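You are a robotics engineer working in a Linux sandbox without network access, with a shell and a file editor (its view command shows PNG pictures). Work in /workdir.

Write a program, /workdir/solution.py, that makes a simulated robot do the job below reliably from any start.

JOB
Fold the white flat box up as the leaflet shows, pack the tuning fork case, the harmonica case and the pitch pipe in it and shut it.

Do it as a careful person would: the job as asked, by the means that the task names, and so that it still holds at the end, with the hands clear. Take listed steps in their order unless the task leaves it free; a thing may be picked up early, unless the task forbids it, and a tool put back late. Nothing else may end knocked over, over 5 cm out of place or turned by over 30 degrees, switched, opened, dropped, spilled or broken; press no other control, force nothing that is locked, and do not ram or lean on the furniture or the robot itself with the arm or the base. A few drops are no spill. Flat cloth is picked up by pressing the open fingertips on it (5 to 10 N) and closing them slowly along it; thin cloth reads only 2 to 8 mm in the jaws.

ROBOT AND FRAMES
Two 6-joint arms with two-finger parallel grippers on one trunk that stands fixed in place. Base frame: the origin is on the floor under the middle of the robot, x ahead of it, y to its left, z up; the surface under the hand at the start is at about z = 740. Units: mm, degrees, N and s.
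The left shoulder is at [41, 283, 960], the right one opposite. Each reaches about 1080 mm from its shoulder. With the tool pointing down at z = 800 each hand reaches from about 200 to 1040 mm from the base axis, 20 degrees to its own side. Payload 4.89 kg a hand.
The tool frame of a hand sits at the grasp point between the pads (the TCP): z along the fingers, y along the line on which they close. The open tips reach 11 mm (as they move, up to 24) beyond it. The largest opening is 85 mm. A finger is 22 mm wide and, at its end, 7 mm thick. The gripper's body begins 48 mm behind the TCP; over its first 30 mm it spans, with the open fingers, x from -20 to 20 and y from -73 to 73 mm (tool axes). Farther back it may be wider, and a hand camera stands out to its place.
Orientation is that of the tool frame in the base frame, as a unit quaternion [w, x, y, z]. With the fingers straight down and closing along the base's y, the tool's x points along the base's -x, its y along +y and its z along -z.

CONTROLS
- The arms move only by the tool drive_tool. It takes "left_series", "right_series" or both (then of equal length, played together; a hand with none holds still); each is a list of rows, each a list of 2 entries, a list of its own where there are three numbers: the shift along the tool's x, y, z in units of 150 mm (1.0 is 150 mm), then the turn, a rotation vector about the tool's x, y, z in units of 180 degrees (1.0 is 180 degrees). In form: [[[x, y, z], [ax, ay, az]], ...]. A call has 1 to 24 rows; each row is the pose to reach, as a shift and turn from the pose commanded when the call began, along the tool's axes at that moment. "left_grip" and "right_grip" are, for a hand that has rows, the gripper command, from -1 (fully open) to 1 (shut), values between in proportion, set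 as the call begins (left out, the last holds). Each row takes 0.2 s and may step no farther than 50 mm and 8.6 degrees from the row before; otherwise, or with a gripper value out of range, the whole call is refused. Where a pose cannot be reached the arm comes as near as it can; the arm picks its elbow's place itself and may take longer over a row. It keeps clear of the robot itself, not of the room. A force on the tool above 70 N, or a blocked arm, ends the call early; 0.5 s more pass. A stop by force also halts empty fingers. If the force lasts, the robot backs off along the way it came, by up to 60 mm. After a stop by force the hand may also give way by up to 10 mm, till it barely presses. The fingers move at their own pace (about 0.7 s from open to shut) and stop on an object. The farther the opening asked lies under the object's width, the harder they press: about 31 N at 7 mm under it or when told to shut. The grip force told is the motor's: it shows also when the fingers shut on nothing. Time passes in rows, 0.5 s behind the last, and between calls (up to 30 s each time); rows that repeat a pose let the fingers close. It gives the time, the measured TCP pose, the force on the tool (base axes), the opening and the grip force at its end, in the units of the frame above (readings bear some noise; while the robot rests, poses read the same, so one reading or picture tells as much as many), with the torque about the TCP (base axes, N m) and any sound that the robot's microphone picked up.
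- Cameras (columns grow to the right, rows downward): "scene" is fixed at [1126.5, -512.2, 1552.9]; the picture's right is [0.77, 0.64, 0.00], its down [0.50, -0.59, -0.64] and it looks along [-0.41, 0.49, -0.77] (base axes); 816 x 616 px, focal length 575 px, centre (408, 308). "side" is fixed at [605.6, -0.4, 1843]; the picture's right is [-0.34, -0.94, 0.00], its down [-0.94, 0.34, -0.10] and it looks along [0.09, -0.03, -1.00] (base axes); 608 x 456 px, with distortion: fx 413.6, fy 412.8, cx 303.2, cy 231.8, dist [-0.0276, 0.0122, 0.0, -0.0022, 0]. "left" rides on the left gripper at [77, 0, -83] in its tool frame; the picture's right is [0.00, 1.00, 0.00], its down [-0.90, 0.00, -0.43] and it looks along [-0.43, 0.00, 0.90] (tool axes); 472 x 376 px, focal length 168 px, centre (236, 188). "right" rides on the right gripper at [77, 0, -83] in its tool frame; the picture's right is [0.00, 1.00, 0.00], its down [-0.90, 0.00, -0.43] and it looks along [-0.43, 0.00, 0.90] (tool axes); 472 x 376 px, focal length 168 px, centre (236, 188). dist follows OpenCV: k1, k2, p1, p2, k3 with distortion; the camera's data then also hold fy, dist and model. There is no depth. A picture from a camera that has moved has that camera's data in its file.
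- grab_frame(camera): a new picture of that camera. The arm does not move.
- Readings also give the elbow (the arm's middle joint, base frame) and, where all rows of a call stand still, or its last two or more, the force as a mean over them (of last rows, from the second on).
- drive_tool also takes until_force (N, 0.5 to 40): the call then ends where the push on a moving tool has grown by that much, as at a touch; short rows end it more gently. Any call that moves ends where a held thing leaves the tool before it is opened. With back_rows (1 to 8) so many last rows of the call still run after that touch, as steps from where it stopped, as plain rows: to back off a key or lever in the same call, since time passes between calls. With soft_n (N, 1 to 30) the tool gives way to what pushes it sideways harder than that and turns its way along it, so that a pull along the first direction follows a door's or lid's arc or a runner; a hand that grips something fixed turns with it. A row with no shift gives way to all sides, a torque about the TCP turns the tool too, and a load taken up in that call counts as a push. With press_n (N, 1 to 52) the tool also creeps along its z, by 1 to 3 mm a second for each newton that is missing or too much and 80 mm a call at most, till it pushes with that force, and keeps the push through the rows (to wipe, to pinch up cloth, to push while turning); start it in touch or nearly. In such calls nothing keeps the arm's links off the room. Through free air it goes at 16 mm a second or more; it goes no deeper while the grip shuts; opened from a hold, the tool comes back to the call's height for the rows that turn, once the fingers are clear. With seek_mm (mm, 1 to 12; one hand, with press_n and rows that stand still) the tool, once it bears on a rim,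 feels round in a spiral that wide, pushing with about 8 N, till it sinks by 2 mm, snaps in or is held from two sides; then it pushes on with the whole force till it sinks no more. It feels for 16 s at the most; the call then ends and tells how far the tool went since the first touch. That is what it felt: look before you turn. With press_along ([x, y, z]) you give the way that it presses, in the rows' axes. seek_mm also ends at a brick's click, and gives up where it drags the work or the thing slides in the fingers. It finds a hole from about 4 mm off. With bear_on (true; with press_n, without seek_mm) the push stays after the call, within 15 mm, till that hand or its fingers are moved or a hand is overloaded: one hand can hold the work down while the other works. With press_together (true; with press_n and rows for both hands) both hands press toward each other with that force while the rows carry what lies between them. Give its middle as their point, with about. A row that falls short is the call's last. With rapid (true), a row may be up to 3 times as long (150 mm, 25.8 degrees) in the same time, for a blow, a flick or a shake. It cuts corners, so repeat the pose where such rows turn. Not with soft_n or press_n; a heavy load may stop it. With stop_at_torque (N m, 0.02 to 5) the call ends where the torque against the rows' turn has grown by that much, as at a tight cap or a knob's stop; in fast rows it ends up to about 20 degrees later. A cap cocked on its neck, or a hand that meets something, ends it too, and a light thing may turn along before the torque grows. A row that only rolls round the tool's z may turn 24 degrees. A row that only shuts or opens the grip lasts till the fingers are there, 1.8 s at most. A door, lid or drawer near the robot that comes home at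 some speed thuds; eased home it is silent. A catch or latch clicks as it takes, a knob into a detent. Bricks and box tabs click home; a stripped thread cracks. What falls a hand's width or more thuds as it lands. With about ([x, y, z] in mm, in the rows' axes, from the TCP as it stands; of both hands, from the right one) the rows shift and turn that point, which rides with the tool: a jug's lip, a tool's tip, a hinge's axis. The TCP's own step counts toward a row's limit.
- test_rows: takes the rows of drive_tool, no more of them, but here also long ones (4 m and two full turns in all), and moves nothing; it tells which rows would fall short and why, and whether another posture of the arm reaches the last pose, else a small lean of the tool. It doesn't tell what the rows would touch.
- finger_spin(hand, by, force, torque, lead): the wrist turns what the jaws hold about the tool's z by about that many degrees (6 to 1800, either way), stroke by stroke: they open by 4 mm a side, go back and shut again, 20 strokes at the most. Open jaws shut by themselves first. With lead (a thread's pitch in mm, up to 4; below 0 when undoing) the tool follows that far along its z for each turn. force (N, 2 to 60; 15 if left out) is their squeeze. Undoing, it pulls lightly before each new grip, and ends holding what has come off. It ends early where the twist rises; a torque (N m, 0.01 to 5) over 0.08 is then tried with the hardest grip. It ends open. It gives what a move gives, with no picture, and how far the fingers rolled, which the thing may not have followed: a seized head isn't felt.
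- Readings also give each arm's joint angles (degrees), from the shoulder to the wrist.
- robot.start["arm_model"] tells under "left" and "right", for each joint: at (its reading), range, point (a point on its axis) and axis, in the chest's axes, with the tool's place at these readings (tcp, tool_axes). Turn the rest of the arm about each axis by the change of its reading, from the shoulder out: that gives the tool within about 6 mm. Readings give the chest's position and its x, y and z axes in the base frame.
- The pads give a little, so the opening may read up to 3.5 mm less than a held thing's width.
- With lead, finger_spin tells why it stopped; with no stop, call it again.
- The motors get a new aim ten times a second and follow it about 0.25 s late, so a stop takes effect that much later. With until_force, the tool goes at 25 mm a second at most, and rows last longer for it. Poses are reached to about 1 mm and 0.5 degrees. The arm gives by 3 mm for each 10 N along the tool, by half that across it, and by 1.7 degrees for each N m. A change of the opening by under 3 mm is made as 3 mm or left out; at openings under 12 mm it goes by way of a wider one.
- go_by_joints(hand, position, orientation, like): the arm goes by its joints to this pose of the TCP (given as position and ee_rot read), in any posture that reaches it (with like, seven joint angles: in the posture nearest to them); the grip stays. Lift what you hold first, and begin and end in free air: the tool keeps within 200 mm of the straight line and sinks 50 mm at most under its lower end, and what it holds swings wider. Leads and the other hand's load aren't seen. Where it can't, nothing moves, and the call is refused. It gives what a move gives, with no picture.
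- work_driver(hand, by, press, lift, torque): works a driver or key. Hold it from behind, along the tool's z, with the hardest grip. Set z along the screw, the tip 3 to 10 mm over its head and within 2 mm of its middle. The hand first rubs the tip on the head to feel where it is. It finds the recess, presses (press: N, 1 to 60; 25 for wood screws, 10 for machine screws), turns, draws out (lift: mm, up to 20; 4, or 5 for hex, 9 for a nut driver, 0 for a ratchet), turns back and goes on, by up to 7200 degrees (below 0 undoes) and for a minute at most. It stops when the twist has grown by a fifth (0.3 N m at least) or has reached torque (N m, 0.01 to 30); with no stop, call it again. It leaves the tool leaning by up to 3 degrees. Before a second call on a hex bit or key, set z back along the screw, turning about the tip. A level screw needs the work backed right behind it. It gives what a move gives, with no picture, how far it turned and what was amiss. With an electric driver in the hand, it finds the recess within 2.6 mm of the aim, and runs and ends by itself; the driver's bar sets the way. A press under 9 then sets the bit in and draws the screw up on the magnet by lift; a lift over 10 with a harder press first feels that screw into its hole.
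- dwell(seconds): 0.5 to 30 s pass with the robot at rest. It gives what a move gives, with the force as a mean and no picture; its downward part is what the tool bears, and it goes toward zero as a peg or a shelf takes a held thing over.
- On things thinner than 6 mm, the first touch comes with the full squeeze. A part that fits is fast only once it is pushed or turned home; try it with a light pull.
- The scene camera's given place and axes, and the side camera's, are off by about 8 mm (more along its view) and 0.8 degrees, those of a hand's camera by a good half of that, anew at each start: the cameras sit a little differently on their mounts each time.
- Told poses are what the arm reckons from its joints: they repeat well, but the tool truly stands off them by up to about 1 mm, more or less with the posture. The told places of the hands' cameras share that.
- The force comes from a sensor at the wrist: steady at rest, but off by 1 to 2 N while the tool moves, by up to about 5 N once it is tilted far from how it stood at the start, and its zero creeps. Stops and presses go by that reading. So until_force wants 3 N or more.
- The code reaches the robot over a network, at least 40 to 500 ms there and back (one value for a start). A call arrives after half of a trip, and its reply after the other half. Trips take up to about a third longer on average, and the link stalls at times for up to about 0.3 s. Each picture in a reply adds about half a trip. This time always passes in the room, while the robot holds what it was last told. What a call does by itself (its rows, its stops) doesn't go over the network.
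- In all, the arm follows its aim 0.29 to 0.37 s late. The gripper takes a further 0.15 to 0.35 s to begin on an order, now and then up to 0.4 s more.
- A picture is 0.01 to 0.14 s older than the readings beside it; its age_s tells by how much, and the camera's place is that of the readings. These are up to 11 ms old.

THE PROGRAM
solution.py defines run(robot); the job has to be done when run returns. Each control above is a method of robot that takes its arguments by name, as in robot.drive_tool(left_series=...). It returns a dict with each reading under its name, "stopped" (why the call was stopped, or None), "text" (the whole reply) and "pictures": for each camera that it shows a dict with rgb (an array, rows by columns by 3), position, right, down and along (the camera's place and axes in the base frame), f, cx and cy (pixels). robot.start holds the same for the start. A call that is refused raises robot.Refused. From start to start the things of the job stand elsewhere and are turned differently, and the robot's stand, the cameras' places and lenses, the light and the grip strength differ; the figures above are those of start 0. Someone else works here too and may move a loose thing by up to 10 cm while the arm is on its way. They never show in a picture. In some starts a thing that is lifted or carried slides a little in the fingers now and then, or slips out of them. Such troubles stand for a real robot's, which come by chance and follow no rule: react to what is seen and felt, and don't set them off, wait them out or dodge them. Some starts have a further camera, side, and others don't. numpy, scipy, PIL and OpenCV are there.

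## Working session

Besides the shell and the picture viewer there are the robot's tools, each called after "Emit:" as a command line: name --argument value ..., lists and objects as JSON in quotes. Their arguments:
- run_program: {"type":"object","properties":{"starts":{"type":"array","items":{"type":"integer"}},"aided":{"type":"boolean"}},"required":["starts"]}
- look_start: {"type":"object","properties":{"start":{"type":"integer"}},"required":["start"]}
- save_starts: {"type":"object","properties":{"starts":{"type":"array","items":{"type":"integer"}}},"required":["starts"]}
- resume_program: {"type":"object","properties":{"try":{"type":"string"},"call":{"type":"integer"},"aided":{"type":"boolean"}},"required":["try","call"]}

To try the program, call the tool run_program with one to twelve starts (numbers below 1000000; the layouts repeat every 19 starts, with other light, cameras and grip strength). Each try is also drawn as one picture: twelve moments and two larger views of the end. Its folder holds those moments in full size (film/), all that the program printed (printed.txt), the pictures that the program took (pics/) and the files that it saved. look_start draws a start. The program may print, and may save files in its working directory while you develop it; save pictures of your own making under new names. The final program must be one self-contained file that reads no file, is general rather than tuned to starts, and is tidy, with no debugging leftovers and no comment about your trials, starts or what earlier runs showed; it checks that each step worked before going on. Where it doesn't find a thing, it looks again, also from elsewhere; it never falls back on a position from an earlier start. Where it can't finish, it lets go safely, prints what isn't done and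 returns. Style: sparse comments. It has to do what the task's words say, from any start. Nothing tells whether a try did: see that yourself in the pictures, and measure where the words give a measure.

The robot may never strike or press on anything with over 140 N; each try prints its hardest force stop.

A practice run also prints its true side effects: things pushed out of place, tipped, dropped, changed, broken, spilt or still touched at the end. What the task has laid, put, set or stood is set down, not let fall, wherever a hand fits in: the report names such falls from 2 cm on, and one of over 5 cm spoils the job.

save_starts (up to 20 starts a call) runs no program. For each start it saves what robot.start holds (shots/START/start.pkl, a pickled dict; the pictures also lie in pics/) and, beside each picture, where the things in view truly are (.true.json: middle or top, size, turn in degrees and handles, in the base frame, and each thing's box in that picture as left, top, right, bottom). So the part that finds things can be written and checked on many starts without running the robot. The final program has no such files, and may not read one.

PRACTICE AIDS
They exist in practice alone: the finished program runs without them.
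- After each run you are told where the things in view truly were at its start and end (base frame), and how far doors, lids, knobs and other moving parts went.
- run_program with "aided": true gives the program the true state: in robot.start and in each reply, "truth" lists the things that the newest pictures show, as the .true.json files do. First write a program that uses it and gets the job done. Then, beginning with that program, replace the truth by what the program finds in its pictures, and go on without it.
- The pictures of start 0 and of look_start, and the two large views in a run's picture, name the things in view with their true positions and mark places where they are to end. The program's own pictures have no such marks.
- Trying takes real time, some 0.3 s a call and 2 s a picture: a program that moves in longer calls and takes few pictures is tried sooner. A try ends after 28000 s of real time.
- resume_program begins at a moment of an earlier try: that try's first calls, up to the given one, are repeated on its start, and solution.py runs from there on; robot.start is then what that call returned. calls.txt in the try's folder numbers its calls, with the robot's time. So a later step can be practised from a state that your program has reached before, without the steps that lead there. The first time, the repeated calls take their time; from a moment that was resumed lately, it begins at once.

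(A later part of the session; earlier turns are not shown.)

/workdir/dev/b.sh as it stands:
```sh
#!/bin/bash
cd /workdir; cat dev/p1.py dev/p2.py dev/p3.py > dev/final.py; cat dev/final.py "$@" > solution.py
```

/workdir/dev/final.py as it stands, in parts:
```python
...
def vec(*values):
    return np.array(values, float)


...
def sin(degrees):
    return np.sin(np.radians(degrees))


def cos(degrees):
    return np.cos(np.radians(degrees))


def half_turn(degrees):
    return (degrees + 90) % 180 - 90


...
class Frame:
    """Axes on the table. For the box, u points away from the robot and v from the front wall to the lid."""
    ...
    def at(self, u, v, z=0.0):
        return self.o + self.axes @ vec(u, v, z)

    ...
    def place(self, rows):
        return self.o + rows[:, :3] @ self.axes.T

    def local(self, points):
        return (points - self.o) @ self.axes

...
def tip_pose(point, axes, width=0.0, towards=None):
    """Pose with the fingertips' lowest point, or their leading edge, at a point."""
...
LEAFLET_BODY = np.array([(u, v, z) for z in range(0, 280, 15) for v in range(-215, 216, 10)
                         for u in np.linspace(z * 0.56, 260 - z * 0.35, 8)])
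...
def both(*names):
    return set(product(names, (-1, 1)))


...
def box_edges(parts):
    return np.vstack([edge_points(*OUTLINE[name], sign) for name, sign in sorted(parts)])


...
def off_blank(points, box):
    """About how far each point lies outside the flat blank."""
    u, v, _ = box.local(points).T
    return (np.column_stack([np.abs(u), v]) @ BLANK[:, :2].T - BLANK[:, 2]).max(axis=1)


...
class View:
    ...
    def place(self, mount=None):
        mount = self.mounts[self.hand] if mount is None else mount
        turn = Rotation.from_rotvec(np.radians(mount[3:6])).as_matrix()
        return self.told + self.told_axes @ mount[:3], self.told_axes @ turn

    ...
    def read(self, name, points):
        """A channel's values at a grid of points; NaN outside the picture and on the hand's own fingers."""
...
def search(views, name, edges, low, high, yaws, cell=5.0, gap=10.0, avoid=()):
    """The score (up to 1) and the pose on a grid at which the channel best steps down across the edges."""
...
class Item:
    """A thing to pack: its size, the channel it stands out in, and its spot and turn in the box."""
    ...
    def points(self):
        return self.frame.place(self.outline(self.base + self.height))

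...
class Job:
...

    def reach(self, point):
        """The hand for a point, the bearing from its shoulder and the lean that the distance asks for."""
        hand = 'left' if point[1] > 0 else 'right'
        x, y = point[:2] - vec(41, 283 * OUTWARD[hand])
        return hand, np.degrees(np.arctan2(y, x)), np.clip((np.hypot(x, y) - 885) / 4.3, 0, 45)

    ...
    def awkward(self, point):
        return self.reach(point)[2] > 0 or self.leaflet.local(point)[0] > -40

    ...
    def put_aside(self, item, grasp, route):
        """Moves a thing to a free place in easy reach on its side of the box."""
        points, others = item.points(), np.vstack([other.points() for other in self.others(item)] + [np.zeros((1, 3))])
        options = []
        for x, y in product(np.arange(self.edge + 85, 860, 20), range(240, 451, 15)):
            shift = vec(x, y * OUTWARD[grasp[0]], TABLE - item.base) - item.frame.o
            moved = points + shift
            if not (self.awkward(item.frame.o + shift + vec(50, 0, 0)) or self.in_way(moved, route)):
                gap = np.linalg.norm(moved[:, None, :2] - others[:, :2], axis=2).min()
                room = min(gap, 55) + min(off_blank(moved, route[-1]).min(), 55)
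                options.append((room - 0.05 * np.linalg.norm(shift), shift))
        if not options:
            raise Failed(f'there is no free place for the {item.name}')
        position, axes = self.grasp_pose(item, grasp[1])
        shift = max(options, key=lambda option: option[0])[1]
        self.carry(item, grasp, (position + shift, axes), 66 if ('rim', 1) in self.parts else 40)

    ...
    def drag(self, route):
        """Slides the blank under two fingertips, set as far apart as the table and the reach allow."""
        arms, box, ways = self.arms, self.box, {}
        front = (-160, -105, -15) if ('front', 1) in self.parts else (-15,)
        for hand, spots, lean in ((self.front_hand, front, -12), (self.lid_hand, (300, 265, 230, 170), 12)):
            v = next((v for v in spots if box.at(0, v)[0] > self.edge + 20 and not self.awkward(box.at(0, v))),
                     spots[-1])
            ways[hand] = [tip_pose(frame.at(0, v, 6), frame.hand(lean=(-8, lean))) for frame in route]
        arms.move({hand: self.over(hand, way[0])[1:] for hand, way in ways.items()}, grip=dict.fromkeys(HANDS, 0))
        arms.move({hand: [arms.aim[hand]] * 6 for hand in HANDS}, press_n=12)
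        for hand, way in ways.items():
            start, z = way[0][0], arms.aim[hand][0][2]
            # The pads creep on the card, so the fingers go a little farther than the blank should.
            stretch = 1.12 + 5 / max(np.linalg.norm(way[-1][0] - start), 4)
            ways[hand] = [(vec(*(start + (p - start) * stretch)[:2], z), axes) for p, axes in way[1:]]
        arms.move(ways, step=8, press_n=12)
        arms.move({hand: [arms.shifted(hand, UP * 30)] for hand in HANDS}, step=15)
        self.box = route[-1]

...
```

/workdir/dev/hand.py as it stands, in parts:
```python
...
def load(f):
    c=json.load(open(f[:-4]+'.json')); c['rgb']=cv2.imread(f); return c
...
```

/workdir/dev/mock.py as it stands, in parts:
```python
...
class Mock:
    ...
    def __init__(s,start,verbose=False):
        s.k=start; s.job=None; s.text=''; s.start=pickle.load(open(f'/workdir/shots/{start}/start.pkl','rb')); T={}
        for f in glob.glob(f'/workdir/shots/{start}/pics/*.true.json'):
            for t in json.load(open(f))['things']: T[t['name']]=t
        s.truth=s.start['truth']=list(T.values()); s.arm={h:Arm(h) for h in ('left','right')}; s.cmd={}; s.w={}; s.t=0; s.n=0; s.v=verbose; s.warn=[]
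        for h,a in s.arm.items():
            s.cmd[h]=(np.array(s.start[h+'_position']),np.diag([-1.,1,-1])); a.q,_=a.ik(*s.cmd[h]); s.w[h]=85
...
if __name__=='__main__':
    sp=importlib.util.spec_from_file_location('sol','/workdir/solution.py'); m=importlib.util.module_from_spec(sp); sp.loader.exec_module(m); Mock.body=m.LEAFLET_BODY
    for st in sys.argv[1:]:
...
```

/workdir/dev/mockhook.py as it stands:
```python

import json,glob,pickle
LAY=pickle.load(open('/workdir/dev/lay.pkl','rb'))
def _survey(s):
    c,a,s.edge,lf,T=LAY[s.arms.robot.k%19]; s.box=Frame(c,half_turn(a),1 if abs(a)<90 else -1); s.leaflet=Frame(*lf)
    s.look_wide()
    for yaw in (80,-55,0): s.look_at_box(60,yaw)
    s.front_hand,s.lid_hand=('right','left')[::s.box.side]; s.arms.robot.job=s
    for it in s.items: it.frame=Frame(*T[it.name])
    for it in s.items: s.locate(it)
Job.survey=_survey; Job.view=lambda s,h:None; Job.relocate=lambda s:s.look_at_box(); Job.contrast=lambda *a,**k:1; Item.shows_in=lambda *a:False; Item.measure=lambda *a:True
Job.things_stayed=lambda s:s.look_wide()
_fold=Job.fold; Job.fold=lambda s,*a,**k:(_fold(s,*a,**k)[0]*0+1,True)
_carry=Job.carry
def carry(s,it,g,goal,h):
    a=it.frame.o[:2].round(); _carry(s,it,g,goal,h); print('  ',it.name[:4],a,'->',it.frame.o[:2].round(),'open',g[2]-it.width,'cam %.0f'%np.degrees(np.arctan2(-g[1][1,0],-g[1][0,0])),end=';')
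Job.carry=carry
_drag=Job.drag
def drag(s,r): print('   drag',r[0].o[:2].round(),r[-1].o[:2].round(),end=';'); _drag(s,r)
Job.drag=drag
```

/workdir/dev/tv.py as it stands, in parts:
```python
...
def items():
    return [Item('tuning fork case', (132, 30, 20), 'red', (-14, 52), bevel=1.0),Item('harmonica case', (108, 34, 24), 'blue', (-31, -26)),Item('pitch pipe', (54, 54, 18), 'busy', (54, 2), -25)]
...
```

```bash
cd /workdir && cat > dev/rlay.py <<'E'
import sys,pickle,numpy as np; sys.path.insert(0,'/workdir/dev')
from final import *
L=pickle.load(open('/workdir/dev/lay.pkl','rb'))
foot=LEAFLET_BODY[LEAFLET_BODY[:,2]==0]
def stats(l):
    c,a,e,lf,T=l; box=Frame(c,half_turn(a),1 if abs(a)<90 else -1); F=Frame(*lf).place(foot)
    its=[Item('tuning fork case',(132,30,20),'',0),Item('harmonica case',(108,34,24),'',0),Item('pitch pipe',(54,54,18),'',0)]
    for i in its: i.frame=Frame(*T[i.name])
    P=[i.points() for i in its]; d=lambda A,B:np.linalg.norm(A[:,None,:2]-B[:,:2],axis=2).min()
    out=box.place(box_edges(both('front','side','wing','flap')))
    return dict(blank=min(off_blank(p,box).min() for p in P),leaf=off_blank(F,box).min(),ii=min(d(P[0],P[1]),d(P[1],P[2]),d(P[0],P[2])),
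      il=min(d(p,F) for p in P),over=out[:,0].min()-e,iedge=min(p[:,0].min() for p in P)-e,
      reach=-max(np.hypot(i.frame.o[0]-41,abs(i.frame.o[1])-283) for i in its),mid=-abs(box.at(0,68)[1]))
S=[stats(L[k]) for k in range(19)]; lo={k:min(s[k] for s in S) for k in S[0]}
if __name__=='__main__':
    for k in lo: print(k,np.sort([round(s[k]) for s in S]))
    r=np.random.default_rng(1); R={}; U=r.uniform
    while len(R)<200:
        e=int(r.choice([450,500,550,600])); a=U(-58,58)*r.choice([.5,1]); a=a if r.random()<.7 else (a+360)%360-180
        l=([e+U(140,295),U(-155,155)],a,e,(np.array([e+U(390,495),U(-205,205),740]),U(-16,16)),
           {'tuning fork case':([e+U(95,350),U(250,525),750],U(-180,180)),'harmonica case':([e+U(65,425),-U(260,460),752],U(-180,180)),'pitch pipe':([e+U(55,460),-U(150,480),749],U(-180,180))})
        s=stats(l)
        if all(s[k]>lo[k]-8 for k in lo): R[len(R)]=l
    pickle.dump(R,open('/workdir/dev/rlay.pkl','wb'))
E
python3 dev/rlay.py && sed -e "s#dev/lay.pkl#dev/rlay.pkl#; s#LAY\[s.arms.robot.k%19\]#LAY[s.arms.robot.k]#" dev/mockhook.py > dev/mockhook2.py && cat dev/final.py dev/mockhook2.py > /tmp/mock_solution.py && sed -e "s#/workdir/solution.py#/tmp/mock_solution.py#; s#shots/{start}#shots/0#g" dev/mock.py > dev/mock2.py && time python3 dev/mock2.py 0 1
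```

```text
blank [  4  16  17  20  21  23  34  34  36  36  37  42  46  56  60  62  72  96
 133]
leaf [  1   4  12  18  19  24  49  49  51  59  68  72  81  83  86  92 101 104
 107]
ii [ 51  53  57  60  74 102 105 107 119 120 120 123 134 157 178 202 220 244
 253]
il [ 33  50  54  54  86 113 113 118 127 136 136 154 159 170 173 180 185 231
 250]
over [-92 -69 -69 -39 -35 -24 -23 -11  -4   3  14  15  20  20  30  42  60  88
 103]
iedge [ 35  37  40  42  59  66  73  74  77  82  82 113 120 132 144 155 168 177
 226]
reach [-990 -934 -891 -874 -841 -840 -832 -830 -826 -818 -804 -792 -791 -789
 -780 -760 -744 -709 -672]
mid [-173 -114 -103 -100  -91  -79  -58  -57  -57  -49  -48  -33  -27  -25
  -22  -18   -7   -6   -2]
start 0
   drag [756. -68.] [601. -70.];   tuni [780. 399.] -> [587. -19.] open 26 cam -80;   harm [ 623. -454.] -> [570. -97.] open 26 cam 6;   pitc [ 602. -356.] -> [655. -69.] open 26 cam -0;The box is folded, packed and shut.
 time 448 calls 217
start 1
   drag [722. -13.] [601. -20.];   tuni [746. 322.] -> [587.  31.] open 26 cam -58;   harm [ 748. -362.] -> [570. -47.] open 26 cam -89;   pitc [ 615. -420.] -> [655. -19.] open 26 cam -0;The box is folded, packed and shut.
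 time 451 calls 217
real	0m9.406s
user	0m8.588s
sys	0m1.007s
```

```bash
cd /workdir && export OMP_NUM_THREADS=1 OPENBLAS_NUM_THREADS=1; (python3 dev/mock2.py $(seq 0 99) > /tmp/mk_a.txt 2>&1 &) ; python3 dev/mock2.py $(seq 100 199) > /tmp/mk_b.txt 2>&1; sleep 15; cat /tmp/mk_a.txt /tmp/mk_b.txt > /tmp/mk.txt; grep -c '^start' /tmp/mk.txt; grep -c 'folded, packed' /tmp/mk.txt; grep -n -B3 'Stopped\|Traceback' /tmp/mk.txt | cut -c1-250 | head -60; grep -c MOCK /tmp/mk.txt
```

```text
200
197
39-   tuni [845. 330.] -> [687. -29.] open 26 cam -77;   harm [1009. -391.] -> [ 765. -450.] open 26 cam -52;   harm [ 765. -450.] -> [ 670. -107.] open 26 cam -49;   pitc [ 864. -406.] -> [755. -79.] open 26 cam -0;The box is folded, packed and shut
40- time 490 calls 237
41-start 12
42:Stopped: there is no free place for the tuning fork case. Not done: make room to fold, fold the sides, fold the ears, fold the front wall, lock the inner wall, fold the wings and the flap, pack the things, raise the back wall, shut the lid
--
60-   drag [742.  31.] [701. -10.];   tuni [765. 438.] -> [687.  41.] open 26 cam -73;   harm [ 797. -405.] -> [670. -37.] open 26 cam 63;   pitc [ 720. -344.] -> [755.  -9.] open 26 cam 0;The box is folded, packed and shut.
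61- time 444 calls 215
62-start 19
63:Stopped: there is no free place for the tuning fork case. Not done: make room to fold, fold the sides, fold the ears, fold the front wall, lock the inner wall, fold the wings and the flap, pack the things, raise the back wall, shut the lid
--
666-   drag [788.  -4.] [701. -10.];   tuni [791. 410.] -> [687.  41.] open 26 cam -5;   harm [ 991. -453.] -> [ 845. -450.] open 26 cam 56;   harm [ 845. -450.] -> [670. -37.] open 26 cam 54;   pitc [1007. -193.] -> [ 845. -270.] open 26 cam 5;   pi
667- time 477 calls 232
668-start 171
669:Stopped: there is no free place for the tuning fork case. Not done: make room to fold, fold the sides, fold the ears, fold the front wall, lock the inner wall, fold the wings and the flap, pack the things, raise the back wall, shut the lid
156
```

```bash
cd /workdir && python3 - <<'E'
import pickle,numpy as np
R=pickle.load(open('dev/rlay.pkl','rb'))
for k in (12,19,171):
    c,a,e,lf,T=R[k]; print(k,np.round(c),round(a),e,np.round(lf[0]),round(lf[1]),{n[:4]:(np.round(v[0][:2]),round(v[1])) for n,v in T.items()})
import re
cur=None;W=[]
for l in open('/tmp/mk.txt'):
    if l.startswith('start'): cur=int(l.split()[1])
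    m=re.search(r'MOCK #(\d+) (\S+) (\[.*?\]) err (\S+) elbow (\S+) j6 (\S+) low (\S+) gap (\S+) leaflet (\S+) (.*)',l)
    if m: W.append((cur,m[2],*map(float,m.groups()[3:9]),m[10]))
for name,i,f in (('err',2,lambda x:x>.5),('elbow',3,lambda x:x<20),('j6',4,lambda x:x>165),('low',5,lambda x:x<800),('gap',6,lambda x:x<15),('leaflet',7,lambda x:x<8)):
    w=[x for x in W if f(x[i])]; print('==',name,len(w),'in',len({x[0] for x in w}))
    for x in sorted(w,key=lambda x:x[i]*(-1 if name in('err','j6') else 1))[:22]: print('  ',x)
E
```

```text
12 [761.  93.] -17 550 [1009. -188.  740.] -1 {'tuni': (array([692., 485.]), 139), 'harm': (array([ 815., -407.]), 67), 'pitc': (array([ 936., -242.]), -97)}
19 [648.  55.] -10 450 [885.   6. 740.] 14 {'tuni': (array([556., 425.]), 85), 'harm': (array([ 580., -432.]), -136), 'pitc': (array([ 833., -214.]), -27)}
171 [709. 123.] -43 550 [1032. -108.  740.] 15 {'tuni': (array([665., 477.]), -68), 'harm': (array([ 911., -284.]), -154), 'pitc': (array([ 795., -433.]), -56)}
== err 134 in 4
   (88, 'make_room:853/drag:1247/drag:875', 965.4, 2.0, 80.0, 582.0, 147.0, 999.0, '(0, [28, 0])')
   (88, 'make_room:853/drag:1247/drag:881', 963.8, 2.0, 79.0, 583.0, 163.0, 999.0, '(0, [28, 0])')
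   (88, 'make_room:853/drag:1247/drag:874', 962.6, 2.0, 80.0, 582.0, 126.0, 235.0, '(6, [28, 0])')
   (88, 'make_room:842/go_home:580', 774.3, 70.0, 175.0, 858.0, 354.0, 999.0, "(4, ['arm10', 'arm14'])")
   (88, 'make_room:853/drag:1247/drag:881', 770.3, 96.0, 44.0, 866.0, 319.0, 999.0, "(0, ['arm10', 9])")
   (88, 'make_room:853/drag:1247/drag:882', 690.3, 102.0, 9.0, 881.0, 436.0, 999.0, "(1, ['arm32', 'arm32'])")
   (88, 'make_room:853/drag:1247/drag:881', 676.9, 102.0, 9.0, 866.0, 431.0, 999.0, "(0, ['arm9', 3])")
   (88, 'carry:1244/carry:766/take:746', 464.0, 47.0, 175.0, 858.0, 504.0, 999.0, "(6, ['arm5', 'arm14'])")
   (88, 'carry:766/take:747/grip:129', 464.0, 51.0, 175.0, 858.0, 504.0, 999.0, "(0, ['arm5', 'arm14'])")
   (88, 'fold_ears:981/fold_ear:965', 463.4, 2.0, 137.0, 858.0, -5.0, 999.0, "(1, ['arm6', 'arm15'])")
   (88, 'carry:1244/carry:769/bring:758', 448.5, 2.0, 175.0, 858.0, 91.0, 999.0, "(19, ['arm6', 'arm14'])")
   (88, 'carry:1244/carry:766/take:745', 441.1, 43.0, 175.0, 858.0, 511.0, 999.0, "(2, [18, 'arm18'])")
   (88, 'fold_lid_edges:1080/fold_panel:938/fold:916', 439.4, 104.0, 175.0, 858.0, 196.0, 999.0, "(0, ['arm9', 'arm25'])")
   (88, 'fold_lid_edges:1080/fold_panel:938/fold:912', 437.7, 103.0, 175.0, 858.0, 195.0, 999.0, "(0, ['arm9', 'arm25'])")
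   (88, 'fold_lid_edges:1080/fold_panel:938/fold:921', 433.6, 98.0, 175.0, 858.0, 190.0, 999.0, "(8, ['arm9', 'arm25'])")
   (88, 'fold_lid_edges:1080/fold_panel:938/fold:923', 431.9, 102.0, 175.0, 858.0, 195.0, 999.0, "(1, ['arm9', 'arm25'])")
   (88, 'fold_panel:938/fold:924/press:133', 431.9, 103.0, 175.0, 858.0, 196.0, 999.0, "(0, ['arm9', 'arm25'])")
   (88, 'fold_panel:938/fold:909/station:575', 429.6, 33.0, 175.0, 858.0, 117.0, 999.0, "(1, ['arm4', 'arm14'])")
   (88, 'fold_lid_edges:1080/fold_panel:938/fold:927', 426.9, 97.0, 175.0, 858.0, 190.0, 999.0, "(5, ['arm9', 'arm25'])")
   (88, 'pack:816/locate:700', 422.2, 43.0, 175.0, 858.0, 427.0, 999.0, "(0, ['arm4', 'arm14'])")
   (9, 'make_room:853/drag:1247/drag:874', 414.4, 2.0, 85.0, 659.0, 164.0, 162.0, '(2, [20, 9])')
   (88, 'fold_lid_edges:1080/fold_panel:938/fold:923', 413.7, 2.0, 175.0, 863.0, 47.0, 999.0, "(2, ['arm4', 'arm18'])")
== elbow 58 in 5
   (9, 'make_room:853/drag:1247/drag:874', 414.4, 2.0, 85.0, 659.0, 164.0, 162.0, '(2, [20, 9])')
   (9, 'make_room:853/drag:1247/drag:875', 317.6, 2.0, 85.0, 638.0, 195.0, 162.0, '(0, [20, 9])')
   (9, 'make_room:853/drag:1247/drag:881', 170.5, 2.0, 83.0, 669.0, 207.0, 169.0, "(0, ['arm9', 9])")
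   (62, 'make_room:853/drag:1247/drag:874', 302.4, 2.0, 54.0, 700.0, 168.0, 999.0, '(1, [20, 9])')
   (62, 'make_room:853/drag:1247/drag:875', 270.7, 2.0, 54.0, 688.0, 209.0, 196.0, '(1, [20, 9])')
   (62, 'make_room:853/drag:1247/drag:881', 92.9, 2.0, 51.0, 829.0, 214.0, 178.0, '(0, [20, 9])')
   (66, 'make_room:853/drag:1247/drag:874', 6.1, 2.0, 18.0, 866.0, 184.0, 999.0, '(0, [20, 9])')
   (88, 'make_room:853/drag:1247/drag:874', 962.6, 2.0, 80.0, 582.0, 126.0, 235.0, '(6, [28, 0])')
   (88, 'make_room:853/drag:1247/drag:875', 965.4, 2.0, 80.0, 582.0, 147.0, 999.0, '(0, [28, 0])')
   (88, 'make_room:853/drag:1247/drag:881', 963.8, 2.0, 79.0, 583.0, 163.0, 999.0, '(0, [28, 0])')
   (88, 'fold_panel:938/fold:909/station:575', 325.5, 2.0, 175.0, 866.0, 64.0, 999.0, "(10, ['arm4', 'arm19'])")
   (88, 'fold:910/bear:137/press:133', 327.9, 2.0, 175.0, 866.0, 62.0, 999.0, "(0, ['arm4', 'arm19'])")
   (88, 'look_at_box:615/look_from:605/rise:560', 320.6, 2.0, 175.0, 895.0, 41.0, 999.0, "(1, ['arm4', 'arm18'])")
   (88, 'fold_panel:939/look_at_box:615/look_from:606', 281.0, 2.0, 175.0, 895.0, 42.0, 999.0, "(4, ['arm5', 'arm14'])")
   (88, 'fold_ears:981/fold_ear:965', 463.4, 2.0, 137.0, 858.0, -5.0, 999.0, "(1, ['arm6', 'arm15'])")
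   (88, 'fold_ears:981/fold_ear:967', 412.2, 2.0, 127.0, 861.0, 76.0, 999.0, "(8, ['arm4', 'arm14'])")
   (88, 'fold_ears:981/fold_ear:972/grip:129', 404.9, 2.0, 127.0, 861.0, 91.0, 999.0, "(0, ['arm4', 'arm14'])")
   (88, 'fold_ears:981/fold_ear:973/grip:129', 396.2, 2.0, 127.0, 861.0, 180.0, 999.0, "(0, ['arm4', 'arm14'])")
   (88, 'fold_ears:981/fold_ear:974', 371.8, 2.0, 127.0, 861.0, 242.0, 999.0, "(0, ['arm3', 11])")
   (88, 'look_at_box:615/look_from:605/rise:560', 387.7, 2.0, 127.0, 895.0, 247.0, 999.0, "(1, ['arm2', 11])")
   (88, 'fold_ears:982/look_at_box:615/look_from:606', 352.4, 2.0, 175.0, 895.0, 10.0, 999.0, "(5, ['arm3', 'arm14'])")
   (88, 'fold_panel:938/fold:909/station:575', 393.1, 2.0, 175.0, 863.0, 99.0, 999.0, "(4, ['arm4', 'arm17'])")
== j6 101 in 1
   (88, 'make_room:842/go_home:580', 774.3, 70.0, 175.0, 858.0, 354.0, 999.0, "(4, ['arm10', 'arm14'])")
   (88, 'make_room:843/look_at_box:615/look_from:606', 168.5, 29.0, 175.0, 858.0, 56.0, 999.0, "(6, ['arm5', 'arm14'])")
   (88, 'make_room:854/look_wide:611/look_from:606', 192.5, 34.0, 175.0, 895.0, 83.0, 999.0, "(0, ['arm5', 'arm14'])")
   (88, 'fold:909/station:569/rise:560', 192.5, 47.0, 175.0, 895.0, 221.0, 999.0, "(0, ['arm4', 'arm14'])")
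   (88, 'fold_panel:938/fold:909/station:575', 325.5, 2.0, 175.0, 866.0, 64.0, 999.0, "(10, ['arm4', 'arm19'])")
   (88, 'fold:910/bear:137/press:133', 327.9, 2.0, 175.0, 866.0, 62.0, 999.0, "(0, ['arm4', 'arm19'])")
   (88, 'look_at_box:615/look_from:605/rise:560', 320.6, 2.0, 175.0, 895.0, 41.0, 999.0, "(1, ['arm4', 'arm18'])")
   (88, 'fold_panel:939/look_at_box:615/look_from:606', 281.0, 2.0, 175.0, 895.0, 42.0, 999.0, "(4, ['arm5', 'arm14'])")
   (88, 'fold:909/station:569/rise:560', 156.9, 29.0, 175.0, 895.0, 56.0, 999.0, "(0, ['arm5', 'arm14'])")
   (88, 'fold_panel:938/fold:909/station:575', 346.3, 29.0, 175.0, 858.0, 72.0, 157.0, "(7, ['arm9', 'arm13'])")
   (88, 'fold:910/bear:137/press:133', 346.3, 58.0, 175.0, 858.0, 104.0, 157.0, "(2, ['arm9', 11])")
   (88, 'look_at_box:615/look_from:605/rise:560', 293.8, 41.0, 175.0, 858.0, 53.0, 999.0, "(1, ['arm9', 'arm15'])")
   (88, 'fold_panel:939/look_at_box:615/look_from:606', 232.9, 29.0, 175.0, 858.0, 2.0, 999.0, "(1, ['arm10', 'arm14'])")
   (88, 'fold_ear:962/station:569/rise:560', 156.9, 29.0, 175.0, 895.0, 56.0, 999.0, "(0, ['arm5', 'arm14'])")
   (88, 'fold_ears:981/fold_ear:962/station:575', 226.7, 16.0, 175.0, 858.0, 78.0, 999.0, "(14, ['arm3', 'arm18'])")
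   (88, 'fold_ear:963/bear:137/press:133', 226.7, 25.0, 175.0, 858.0, 78.0, 999.0, "(0, ['arm3', 'arm18'])")
   (88, 'look_at_box:615/look_from:605/rise:560', 220.2, 16.0, 175.0, 876.0, 9.0, 999.0, "(1, ['arm6', 'arm14'])")
   (88, 'fold_ears:982/look_at_box:615/look_from:606', 211.0, 20.0, 175.0, 891.0, 12.0, 999.0, "(0, ['arm6', 'arm14'])")
   (88, 'fold_ear:962/station:569/rise:560', 156.9, 29.0, 175.0, 895.0, 56.0, 999.0, "(0, ['arm5', 'arm14'])")
   (88, 'fold_ears:981/fold_ear:962/station:575', 305.1, 33.0, 175.0, 858.0, 130.0, 999.0, "(2, ['arm4', 'arm14'])")
   (88, 'fold_ears:982/look_at_box:615/look_from:606', 352.4, 2.0, 175.0, 895.0, 10.0, 999.0, "(5, ['arm3', 'arm14'])")
   (88, 'fold:909/station:569/rise:560', 156.9, 29.0, 175.0, 895.0, 56.0, 999.0, "(0, ['arm5', 'arm14'])")
== low 8 in 3
   (88, 'make_room:853/drag:1247/drag:874', 962.6, 2.0, 80.0, 582.0, 126.0, 235.0, '(6, [28, 0])')
   (88, 'make_room:853/drag:1247/drag:875', 965.4, 2.0, 80.0, 582.0, 147.0, 999.0, '(0, [28, 0])')
   (88, 'make_room:853/drag:1247/drag:881', 963.8, 2.0, 79.0, 583.0, 163.0, 999.0, '(0, [28, 0])')
   (9, 'make_room:853/drag:1247/drag:875', 317.6, 2.0, 85.0, 638.0, 195.0, 162.0, '(0, [20, 9])')
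   (9, 'make_room:853/drag:1247/drag:874', 414.4, 2.0, 85.0, 659.0, 164.0, 162.0, '(2, [20, 9])')
   (9, 'make_room:853/drag:1247/drag:881', 170.5, 2.0, 83.0, 669.0, 207.0, 169.0, "(0, ['arm9', 9])")
   (62, 'make_room:853/drag:1247/drag:875', 270.7, 2.0, 54.0, 688.0, 209.0, 196.0, '(1, [20, 9])')
   (62, 'make_room:853/drag:1247/drag:874', 302.4, 2.0, 54.0, 700.0, 168.0, 999.0, '(1, [20, 9])')
== gap 15 in 1
   (88, 'fold_ears:981/fold_ear:967', 0.0, 45.0, 79.0, 858.0, -33.0, 130.0, "(12, ['arm6', 'arm14'])")
   (88, 'fold_ears:981/fold_ear:969/grip:129', 0.0, 62.0, 73.0, 858.0, -33.0, 999.0, "(0, ['arm6', 'arm14'])")
   (88, 'fold_ears:981/fold_ear:970', 0.0, 63.0, 77.0, 858.0, -21.0, 999.0, "(0, ['arm6', 'arm14'])")
   (88, 'fold_ears:981/fold_ear:965', 0.0, 40.0, 77.0, 858.0, -10.0, 129.0, "(3, ['arm3', 'arm14'])")
   (88, 'fold_lid_edges:1080/fold_panel:938/fold:931', 359.7, 2.0, 175.0, 863.0, -7.0, 999.0, "(11, ['arm4', 'arm18'])")
   (88, 'fold_ears:981/fold_ear:965', 463.4, 2.0, 137.0, 858.0, -5.0, 999.0, "(1, ['arm6', 'arm15'])")
   (88, 'fold_ears:981/fold_ear:967', 0.0, 93.0, 74.0, 858.0, -0.0, 999.0, "(12, ['arm5', 'arm17'])")
   (88, 'fold_ears:981/fold_ear:969/grip:129', 0.0, 93.0, 68.0, 858.0, -0.0, 999.0, "(0, ['arm5', 'arm17'])")
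   (88, 'fold_panel:939/look_at_box:615/look_from:606', 232.9, 29.0, 175.0, 858.0, 2.0, 999.0, "(1, ['arm10', 'arm14'])")
   (88, 'fold_front:1012', 0.0, 64.0, 35.0, 850.0, 4.0, 999.0, "(10, ['arm6', 0])")
   (88, 'fold_lid_edges:1080/fold_panel:938/fold:933', 280.9, 2.0, 175.0, 863.0, 6.0, 999.0, "(0, ['arm4', 'arm18'])")
   (88, 'look_at_box:615/look_from:605/rise:560', 220.2, 16.0, 175.0, 876.0, 9.0, 999.0, "(1, ['arm6', 'arm14'])")
   (88, 'fold_ears:982/look_at_box:615/look_from:606', 352.4, 2.0, 175.0, 895.0, 10.0, 999.0, "(5, ['arm3', 'arm14'])")
   (88, 'fold_ears:981/fold_ear:970', 0.0, 95.0, 73.0, 858.0, 12.0, 999.0, "(0, ['arm4', 'arm16'])")
   (88, 'fold_ears:982/look_at_box:615/look_from:606', 211.0, 20.0, 175.0, 891.0, 12.0, 999.0, "(0, ['arm6', 'arm14'])")
== leaflet 0 in 0
```

```bash
cd /workdir && python3 - <<'E'
import pickle,numpy as np,sys,re
sys.path.insert(0,'dev')
from final import *
R=pickle.load(open('dev/rlay.pkl','rb'))
for k in (9,62,66,88):
    c,a,e,lf,T=R[k]; box=Frame(c,half_turn(a),1 if abs(a)<90 else -1)
    print(k,np.round(c),round(a),e,np.round(lf[0]),round(lf[1]))
    for v in (-160,-105,-15,70,120,170,230,265,300):
        p=box.at(0,v); print('    ',v,p[:2].round(),'L %.0f R %.0f'%(np.hypot(p[0]-41,p[1]-283),np.hypot(p[0]-41,p[1]+283)),'leaf %.0f'%Frame(*lf).local(p)[0])
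E
grep -A6 '^start \(9\|62\|66\)$' /tmp/mk.txt | cut -c1-220; grep MOCK /tmp/mk.txt | grep -v 'err [1-9]' | grep -v 'j6 175' | cut -c1-200 | tail -12
```

```text
9 [831. 120.] -57 600 [1043. -173.  740.] 14
     -160 [697.  33.] L 702 R 728 leaf -286
     -105 [743.  63.] L 736 R 783 leaf -234
     -15 [819. 112.] L 796 R 872 leaf -149
     70 [890. 159.] L 858 R 957 leaf -69
     120 [932. 186.] L 896 R 1007 leaf -22
     170 [974. 213.] L 935 R 1056 leaf 26
     230 [1024.  246.] L 984 R 1116 leaf 82
     265 [1053.  265.] L 1012 R 1151 leaf 115
     300 [1083.  284.] L 1042 R 1186 leaf 148
62 [888.  51.] 49 600 [1068.  116.  740.] 14
     -160 [1010.  -54.] L 1025 R 995 leaf -99
     -105 [968. -18.] L 975 R 964 leaf -131
     -15 [900.  41.] L 892 R 918 leaf -182
     70 [835.  96.] L 816 R 880 leaf -230
     120 [797. 129.] L 772 R 861 leaf -259
     170 [759. 162.] L 729 R 845 leaf -288
     230 [714. 201.] L 678 R 829 leaf -322
     265 [687. 224.] L 649 R 821 leaf -342
     300 [661. 246.] L 621 R 815 leaf -362
66 [880. -78.] 155 600 [1083.   47.  740.] 4
     -160 [949.  67.] L 933 R 973 leaf -133
     -105 [925.  17.] L 923 R 933 leaf -160
     -15 [886. -64.] L 914 R 873 leaf -204
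     70 [ 850. -141.] L 914 R 821 leaf -245
     120 [ 829. -186.] L 917 R 794 leaf -270
     170 [ 807. -232.] L 923 R 768 leaf -294
     230 [ 782. -286.] L 934 R 741 leaf -323
     265 [ 767. -318.] L 942 R 726 leaf -340
     300 [ 752. -349.] L 951 R 714 leaf -357
88 [ 845. -104.] -125 600 [1025.  155.  740.] 6
     -160 [715. -11.] L 735 R 727 leaf -325
     -105 [760. -43.] L 789 R 758 leaf -284
     -15 [833. -95.] L 878 R 814 leaf -216
     70 [ 902. -145.] L 962 R 872 leaf -152
     120 [ 943. -174.] L 1011 R 909 leaf -114
     170 [ 984. -203.] L 1061 R 946 leaf -76
     230 [1033. -237.] L 1120 R 993 leaf -31
     265 [1061. -258.] L 1155 R 1021 leaf -4
     300 [1090. -278.] L 1189 R 1049 leaf 22
start 9
   tuni [938. 384.] -> [785. 435.] open 26 cam 19;   drag [831. 120.] [701. -10.];   MOCK #25 make_room:853/drag:1247/drag:874 ['left', 'right'] err 414.4 elbow 2 j6 85 low 659 gap 164 leaflet 162 (2, [20, 9])
   MOCK #26 make_room:853/drag:1247/drag:875 ['left', 'right'] err 317.6 elbow 2 j6 85 low 638 gap 195 leaflet 162 (0, [20, 9])
   MOCK #27 make_room:853/drag:1247/drag:881 ['left', 'right'] err 170.5 elbow 2 j6 83 low 669 gap 207 leaflet 169 (0, ['arm9', 9])
   tuni [785. 435.] -> [687.  41.] open 26 cam 19;   harm [ 967. -408.] -> [ 845. -405.] open 26 cam -10;   harm [ 845. -405.] -> [670. -37.] open 26 cam -10;   pitc [ 658. -294.] -> [755.  -9.] open 26 cam 0;The box is 
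 time 492 calls 238
start 10
--
start 62
   drag [888.  51.] [701. -10.];   MOCK #13 make_room:853/drag:1247/drag:874 ['left', 'right'] err 302.4 elbow 2 j6 54 low 700 gap 168 leaflet 999 (1, [20, 9])
   MOCK #14 make_room:853/drag:1247/drag:875 ['left', 'right'] err 270.7 elbow 2 j6 54 low 688 gap 209 leaflet 196 (1, [20, 9])
   MOCK #15 make_room:853/drag:1247/drag:881 ['left', 'right'] err 92.9 elbow 2 j6 51 low 829 gap 214 leaflet 178 (0, [20, 9])
   tuni [865. 435.] -> [687.  41.] open 26 cam -86;   harm [ 995. -414.] -> [ 845. -420.] open 26 cam -22;   harm [ 845. -420.] -> [670. -37.] open 26 cam -21;   pitc [ 912. -226.] -> [755.  -9.] open 26 cam 0;The box is
 time 470 calls 225
start 63
--
start 66
   drag [880. -78.] [701.  10.];   MOCK #12 make_room:853/drag:1247/drag:874 ['left', 'right'] err 6.1 elbow 2 j6 18 low 866 gap 184 leaflet 999 (0, [20, 9])
   MOCK #13 make_room:853/drag:1247/drag:875 ['left', 'right'] err 0.0 elbow 15 j6 18 low 866 gap 223 leaflet 999 (0, [20, 9])
   tuni [940. 343.] -> [845. 345.] open 26 cam 19;   tuni [845. 345.] -> [687. -41.] open 26 cam 19;   harm [1018. -376.] -> [ 825. -420.] open 26 cam -90;   harm [ 825. -420.] -> [670.  37.] open 26 cam -89;   pitc [ 93
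 time 509 calls 243
start 67
   drag [ 644. -128.] [551. -80.];   tuni [671. 390.] -> [537. -29.] open 26 cam -7;   harm [ 810. -368.] -> [ 695. -375.] open 26 cam -12;   harm [ 695. -375.] -> [ 520. -107.] open 26 cam -12;   pitc [ 899. -479.] -> [
   MOCK #78 fold_ears:981/fold_ear:965 ['left'] err 0.0 elbow 40 j6 77 low 858 gap -10 leaflet 129 (3, ['arm3', 'arm14'])
   MOCK #79 fold_ears:981/fold_ear:967 ['left'] err 0.0 elbow 45 j6 79 low 858 gap -33 leaflet 130 (12, ['arm6', 'arm14'])
   MOCK #80 fold_ears:981/fold_ear:969/grip:129 ['left'] err 0.0 elbow 62 j6 73 low 858 gap -33 leaflet 999 (0, ['arm6', 'arm14'])
   MOCK #81 fold_ears:981/fold_ear:970 ['left'] err 0.0 elbow 63 j6 77 low 858 gap -21 leaflet 999 (0, ['arm6', 'arm14'])
   MOCK #112 fold_front:1012 ['left'] err 0.0 elbow 64 j6 35 low 850 gap 4 leaflet 999 (10, ['arm6', 0])
   pitc [ 749. -305.] -> [ 745. -330.] open 26 cam 0;   drag [894. 127.] [701.  80.];   MOCK #78 fold_ears:981/fold_ear:965 ['right'] err 0.0 elbow 20 j6 71 low 861 gap 37 leaflet 999 (1, [20, 18])
   drag [744. -75.] [701. -80.];   MOCK #65 fold_ears:981/fold_ear:965 ['left'] err 0.0 elbow 20 j6 71 low 861 gap 37 leaflet 125 (1, [7, 9])
   harm [ 676. -320.] -> [ 685. -405.] open 26 cam -63;   drag [ 768. -140.] [701. -80.];   MOCK #78 fold_ears:981/fold_ear:965 ['left'] err 0.0 elbow 20 j6 71 low 861 gap 37 leaflet 174 (1, [7, 9])
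   tuni [849. 294.] -> [845. 345.] open 26 cam 35;   drag [815. -88.] [701. -80.];   MOCK #78 fold_ears:981/fold_ear:965 ['left'] err 0.0 elbow 20 j6 71 low 861 gap 37 leaflet 167 (1, [7, 9])
   drag [772. 125.] [701.  80.];   MOCK #65 fold_ears:981/fold_ear:965 ['right'] err 0.0 elbow 20 j6 71 low 861 gap 37 leaflet 60 (1, [20, 18])
   drag [791. 100.] [701. -10.];   MOCK #13 make_room:853/drag:1247/drag:874 ['left', 'right'] err 0.0 elbow 13 j6 52 low 866 gap 174 leaflet 129 (1, [20, 9])
   tuni [837. 279.] -> [845. 330.] open 26 cam 14;   drag [844. -77.] [701. -80.];   MOCK #78 fold_ears:981/fold_ear:965 ['left'] err 0.0 elbow 20 j6 71 low 861 gap 37 leaflet 999 (1, [7, 9])
```

```bash
cd /workdir && python3 - <<'E'
import pickle,numpy as np,cv2,os
ims=[]
for k in range(19):
    S=pickle.load(open(f'shots/{k}/start.pkl','rb'))
    p=S['pictures']['scene']
    x,y=np.meshgrid(np.arange(1400,300,-5.),np.arange(1100,-1100,-5.),indexing='ij')
    P=np.dstack([x,y,np.full_like(x,740)])-np.array(p['position'])
    A=np.column_stack([p['right'],p['down'],p['along']]); q=P@A
    m=(q[...,:2]/q[...,2:]*p['f']+[p['cx'],p['cy']]).astype(np.float32)
    im=cv2.remap(np.asarray(p['rgb'])[...,::-1].copy(),m,None,cv2.INTER_LINEAR)
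    for yy in (-700,-600,600,700): cv2.line(im,(int((1100-yy)/5),0),(int((1100-yy)/5),220),(0,255,255) if abs(yy)==600 else (0,255,0),1)
    cv2.putText(im,str(k),(2,14),0,.5,(0,0,255),1); ims.append(im)
ims.append(np.zeros_like(im))
cv2.imwrite('/tmp/tab.png',np.vstack([np.hstack(ims[i:i+4]) for i in range(0,20,4)]))
E
```

```text
(no output)
```

View /tmp/tab.png

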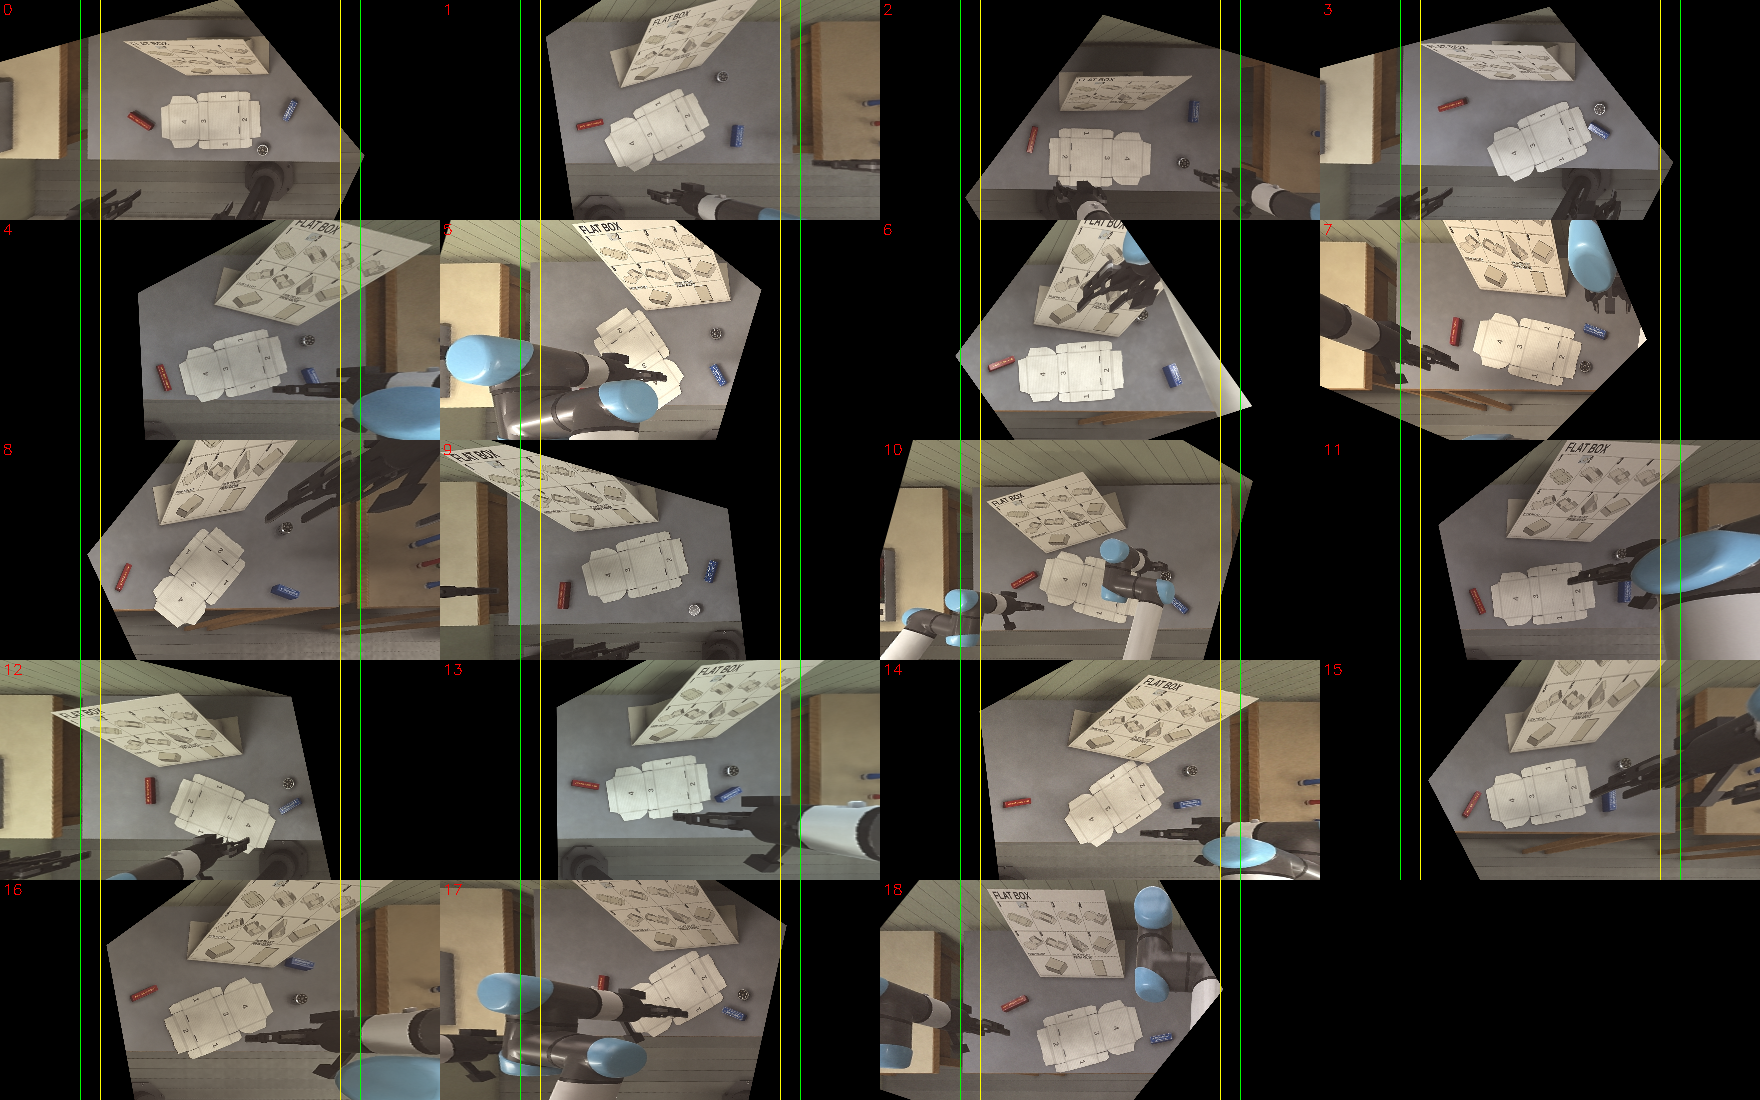

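```bash
cd /workdir && cp dev/p3.py dev/p3_run040.py && cp dev/final.py dev/final_run040.py && python3 - <<'E'
s=open('dev/p3.py').read()
def rep(a,b):
    global s
    assert s.count(a)==1,a
    s=s.replace(a,b)
rep('''    def reach(self, point):
        """The hand for a point, the bearing from its shoulder and the lean that the distance asks for."""
        hand = 'left' if point[1] > 0 else 'right'
''','''    def reach(self, point, hand=None):
        """The hand for a point, the bearing from its shoulder and the lean that the distance asks for."""
        hand = hand or ('left' if point[1] > 0 else 'right')
''')
rep("range(240, 451, 15)):","range(240, 526, 15)):")
rep("options.append((room - 0.05 * np.linalg.norm(shift), shift))","options.append((room - 0.05 * np.linalg.norm(shift) - 2 * max(y - 450, 0), shift))")
rep('''        for hand, spots, lean in ((self.front_hand, front, -12), (self.lid_hand, (300, 265, 230, 170), 12)):
            v = next((v for v in spots if box.at(0, v)[0] > self.edge + 20 and not self.awkward(box.at(0, v))),
                     spots[-1])
            ways[hand] = [tip_pose(frame.at(0, v, 6), frame.hand(lean=(-8, lean))) for frame in route]
''','''        for hand, spots, apart in ((self.front_hand, front, -12), (self.lid_hand, (300, 265, 230, 170), 12)):
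            v = next((v for v in spots if box.at(0, v)[0] > self.edge + 20 and not self.awkward(box.at(0, v))),
                     spots[-1])
            _, bearing, far = self.reach(box.at(0, v), hand)
            lean = vec(-8, apart) - 1.7 * far * vec(cos(bearing), sin(bearing)) @ box.axes[:2, :2]
            ways[hand] = [tip_pose(frame.at(0, v, 6), frame.hand(lean=lean)) for frame in route]
''')
open('dev/p3.py','w').write(s)
E
cat dev/p1.py dev/p2.py dev/p3.py > dev/final.py; cat dev/final.py dev/mockhook2.py > /tmp/mock_solution.py
export OMP_NUM_THREADS=1 OPENBLAS_NUM_THREADS=1; python3 dev/mock2.py 9 62 66 88 12 19 171 | cut -c1-330
python3 - <<'E'
import pickle,numpy as np,sys
sys.path.insert(0,'/workdir/dev')
from final import *
R=pickle.load(open('/workdir/dev/lay.pkl','rb'))
J=Job.__new__(Job)
for k in range(19):
    c,a,e,lf,T=R[k]; box=Frame(c,half_turn(a),1 if abs(a)<90 else -1); J.leaflet=Frame(*lf); fh,lh=('right','left')[::box.side]
    o=[]
    for hand,spots in ((fh,(-160,-105,-15)),(lh,(300,265,230,170))):
        v=next((v for v in spots if box.at(0,v)[0]>e+20 and not J.awkward(box.at(0,v))),spots[-1]); o.append((v,round(J.reach(box.at(0,v),hand)[2],1)))
    if o[0][1] or o[1][1]: print(k,o)
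E
```

```text
start 9
   tuni [938. 384.] -> [785. 435.] open 26 cam 19;   drag [831. 120.] [701. -10.];   tuni [785. 435.] -> [687.  41.] open 26 cam 19;   harm [ 967. -408.] -> [ 845. -405.] open 26 cam -10;   harm [ 845. -405.] -> [670. -37.] open 26 cam -10;   pitc [ 658. -294.] -> [755.  -9.] open 26 cam 0;The box is folded, packed and shut.
 time 492 calls 238
start 62
   drag [888.  51.] [701. -10.];   tuni [865. 435.] -> [687.  41.] open 26 cam -86;   harm [ 995. -414.] -> [ 845. -420.] open 26 cam -22;   harm [ 845. -420.] -> [670. -37.] open 26 cam -21;   pitc [ 912. -226.] -> [755.  -9.] open 26 cam 0;The box is folded, packed and shut.
 time 470 calls 225
start 66
   drag [880. -78.] [701.  10.];   tuni [940. 343.] -> [845. 345.] open 26 cam 19;   tuni [845. 345.] -> [687. -41.] open 26 cam 19;   harm [1018. -376.] -> [ 825. -420.] open 26 cam -90;   harm [ 825. -420.] -> [670.  37.] open 26 cam -89;   pitc [ 932. -460.] -> [ 845. -450.] open 26 cam -11;   pitc [ 845. -450.] -> [755.   9.
 time 509 calls 243
start 88
   harm [ 781. -283.] -> [ 725. -435.] open 26 cam -62;   pitc [ 972. -413.] -> [ 825. -450.] open 26 cam -8;   drag [ 845. -104.] [701.  10.];   tuni [748. 340.] -> [687. -41.] open 26 cam 38;   harm [ 725. -435.] -> [670.  37.] open 26 cam -62;   pitc [ 825. -450.] -> [755.   9.] open 26 cam 0;The box is folded, packed and shu
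 time 518 calls 245
start 12
   tuni [692. 485.] -> [835. 465.] open 26 cam -41;   drag [761.  93.] [651. -10.];   tuni [835. 465.] -> [637.  41.] open 26 cam -41;   harm [ 815. -407.] -> [620. -37.] open 26 cam 67;   pitc [ 936. -242.] -> [ 855. -240.] open 26 cam -0;   pitc [ 855. -240.] -> [705.  -9.] open 26 cam -0;The box is folded, packed and shut.
 time 489 calls 237
start 19
   tuni [556. 425.] -> [555. 465.] open 26 cam 85;   drag [648.  55.] [551. -10.];   tuni [555. 465.] -> [537.  41.] open 26 cam 85;   harm [ 580. -432.] -> [520. -37.] open 26 cam 44;   pitc [ 833. -214.] -> [605.  -9.] open 26 cam 0;The box is folded, packed and shut.
 time 474 calls 229
start 171
   tuni [665. 477.] -> [655. 495.] open 26 cam -68;   drag [709. 123.] [651. -10.];   tuni [655. 495.] -> [637.  41.] open 26 cam -68;   harm [ 911. -284.] -> [620. -37.] open 26 cam 26;   pitc [ 795. -433.] -> [705.  -9.] open 26 cam 0;The box is folded, packed and shut.
 time 478 calls 229
```

```bash
cd /workdir && cat > dev/leanhook.py <<'E'


_reach = Job.reach
def _far(s, point, hand=None):
    h, b, far = _reach(s, point, hand)
    if hand and not getattr(s, 'dragged', 0) and hand == (s.front_hand if s.box.heading * s.box.side > 0 else s.lid_hand):
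        far = 14
    return h, b, far
Job.reach = _far
_drag = Job.drag
def _d(s, route):
    print('drag', route[0].o[:2].round(), round(route[0].heading, 1), '->', route[-1].o[:2].round())
    _drag(s, route); s.dragged = 1
Job.drag = _d
Job.steps = lambda s: [('survey', s.survey), ('room', s.make_room), ('tell', lambda: print('at', s.box.o.round(), round(s.box.heading, 1)))]
E
dev/b.sh dev/leanhook.py
sed -i 's/default_rng(1)/default_rng(2)/; s/len(R)<200/len(R)<400/' dev/rlay.py; python3 dev/rlay.py >/dev/null
export OMP_NUM_THREADS=1 OPENBLAS_NUM_THREADS=1; nohup python3 dev/mock2.py $(seq 0 199) > /tmp/mk_a.txt 2>&1 &
cd /workdir; export OMP_NUM_THREADS=1 OPENBLAS_NUM_THREADS=1; nohup python3 dev/mock2.py $(seq 200 399) > /tmp/mk_b.txt 2>&1 &
```

```text
(no output)
```

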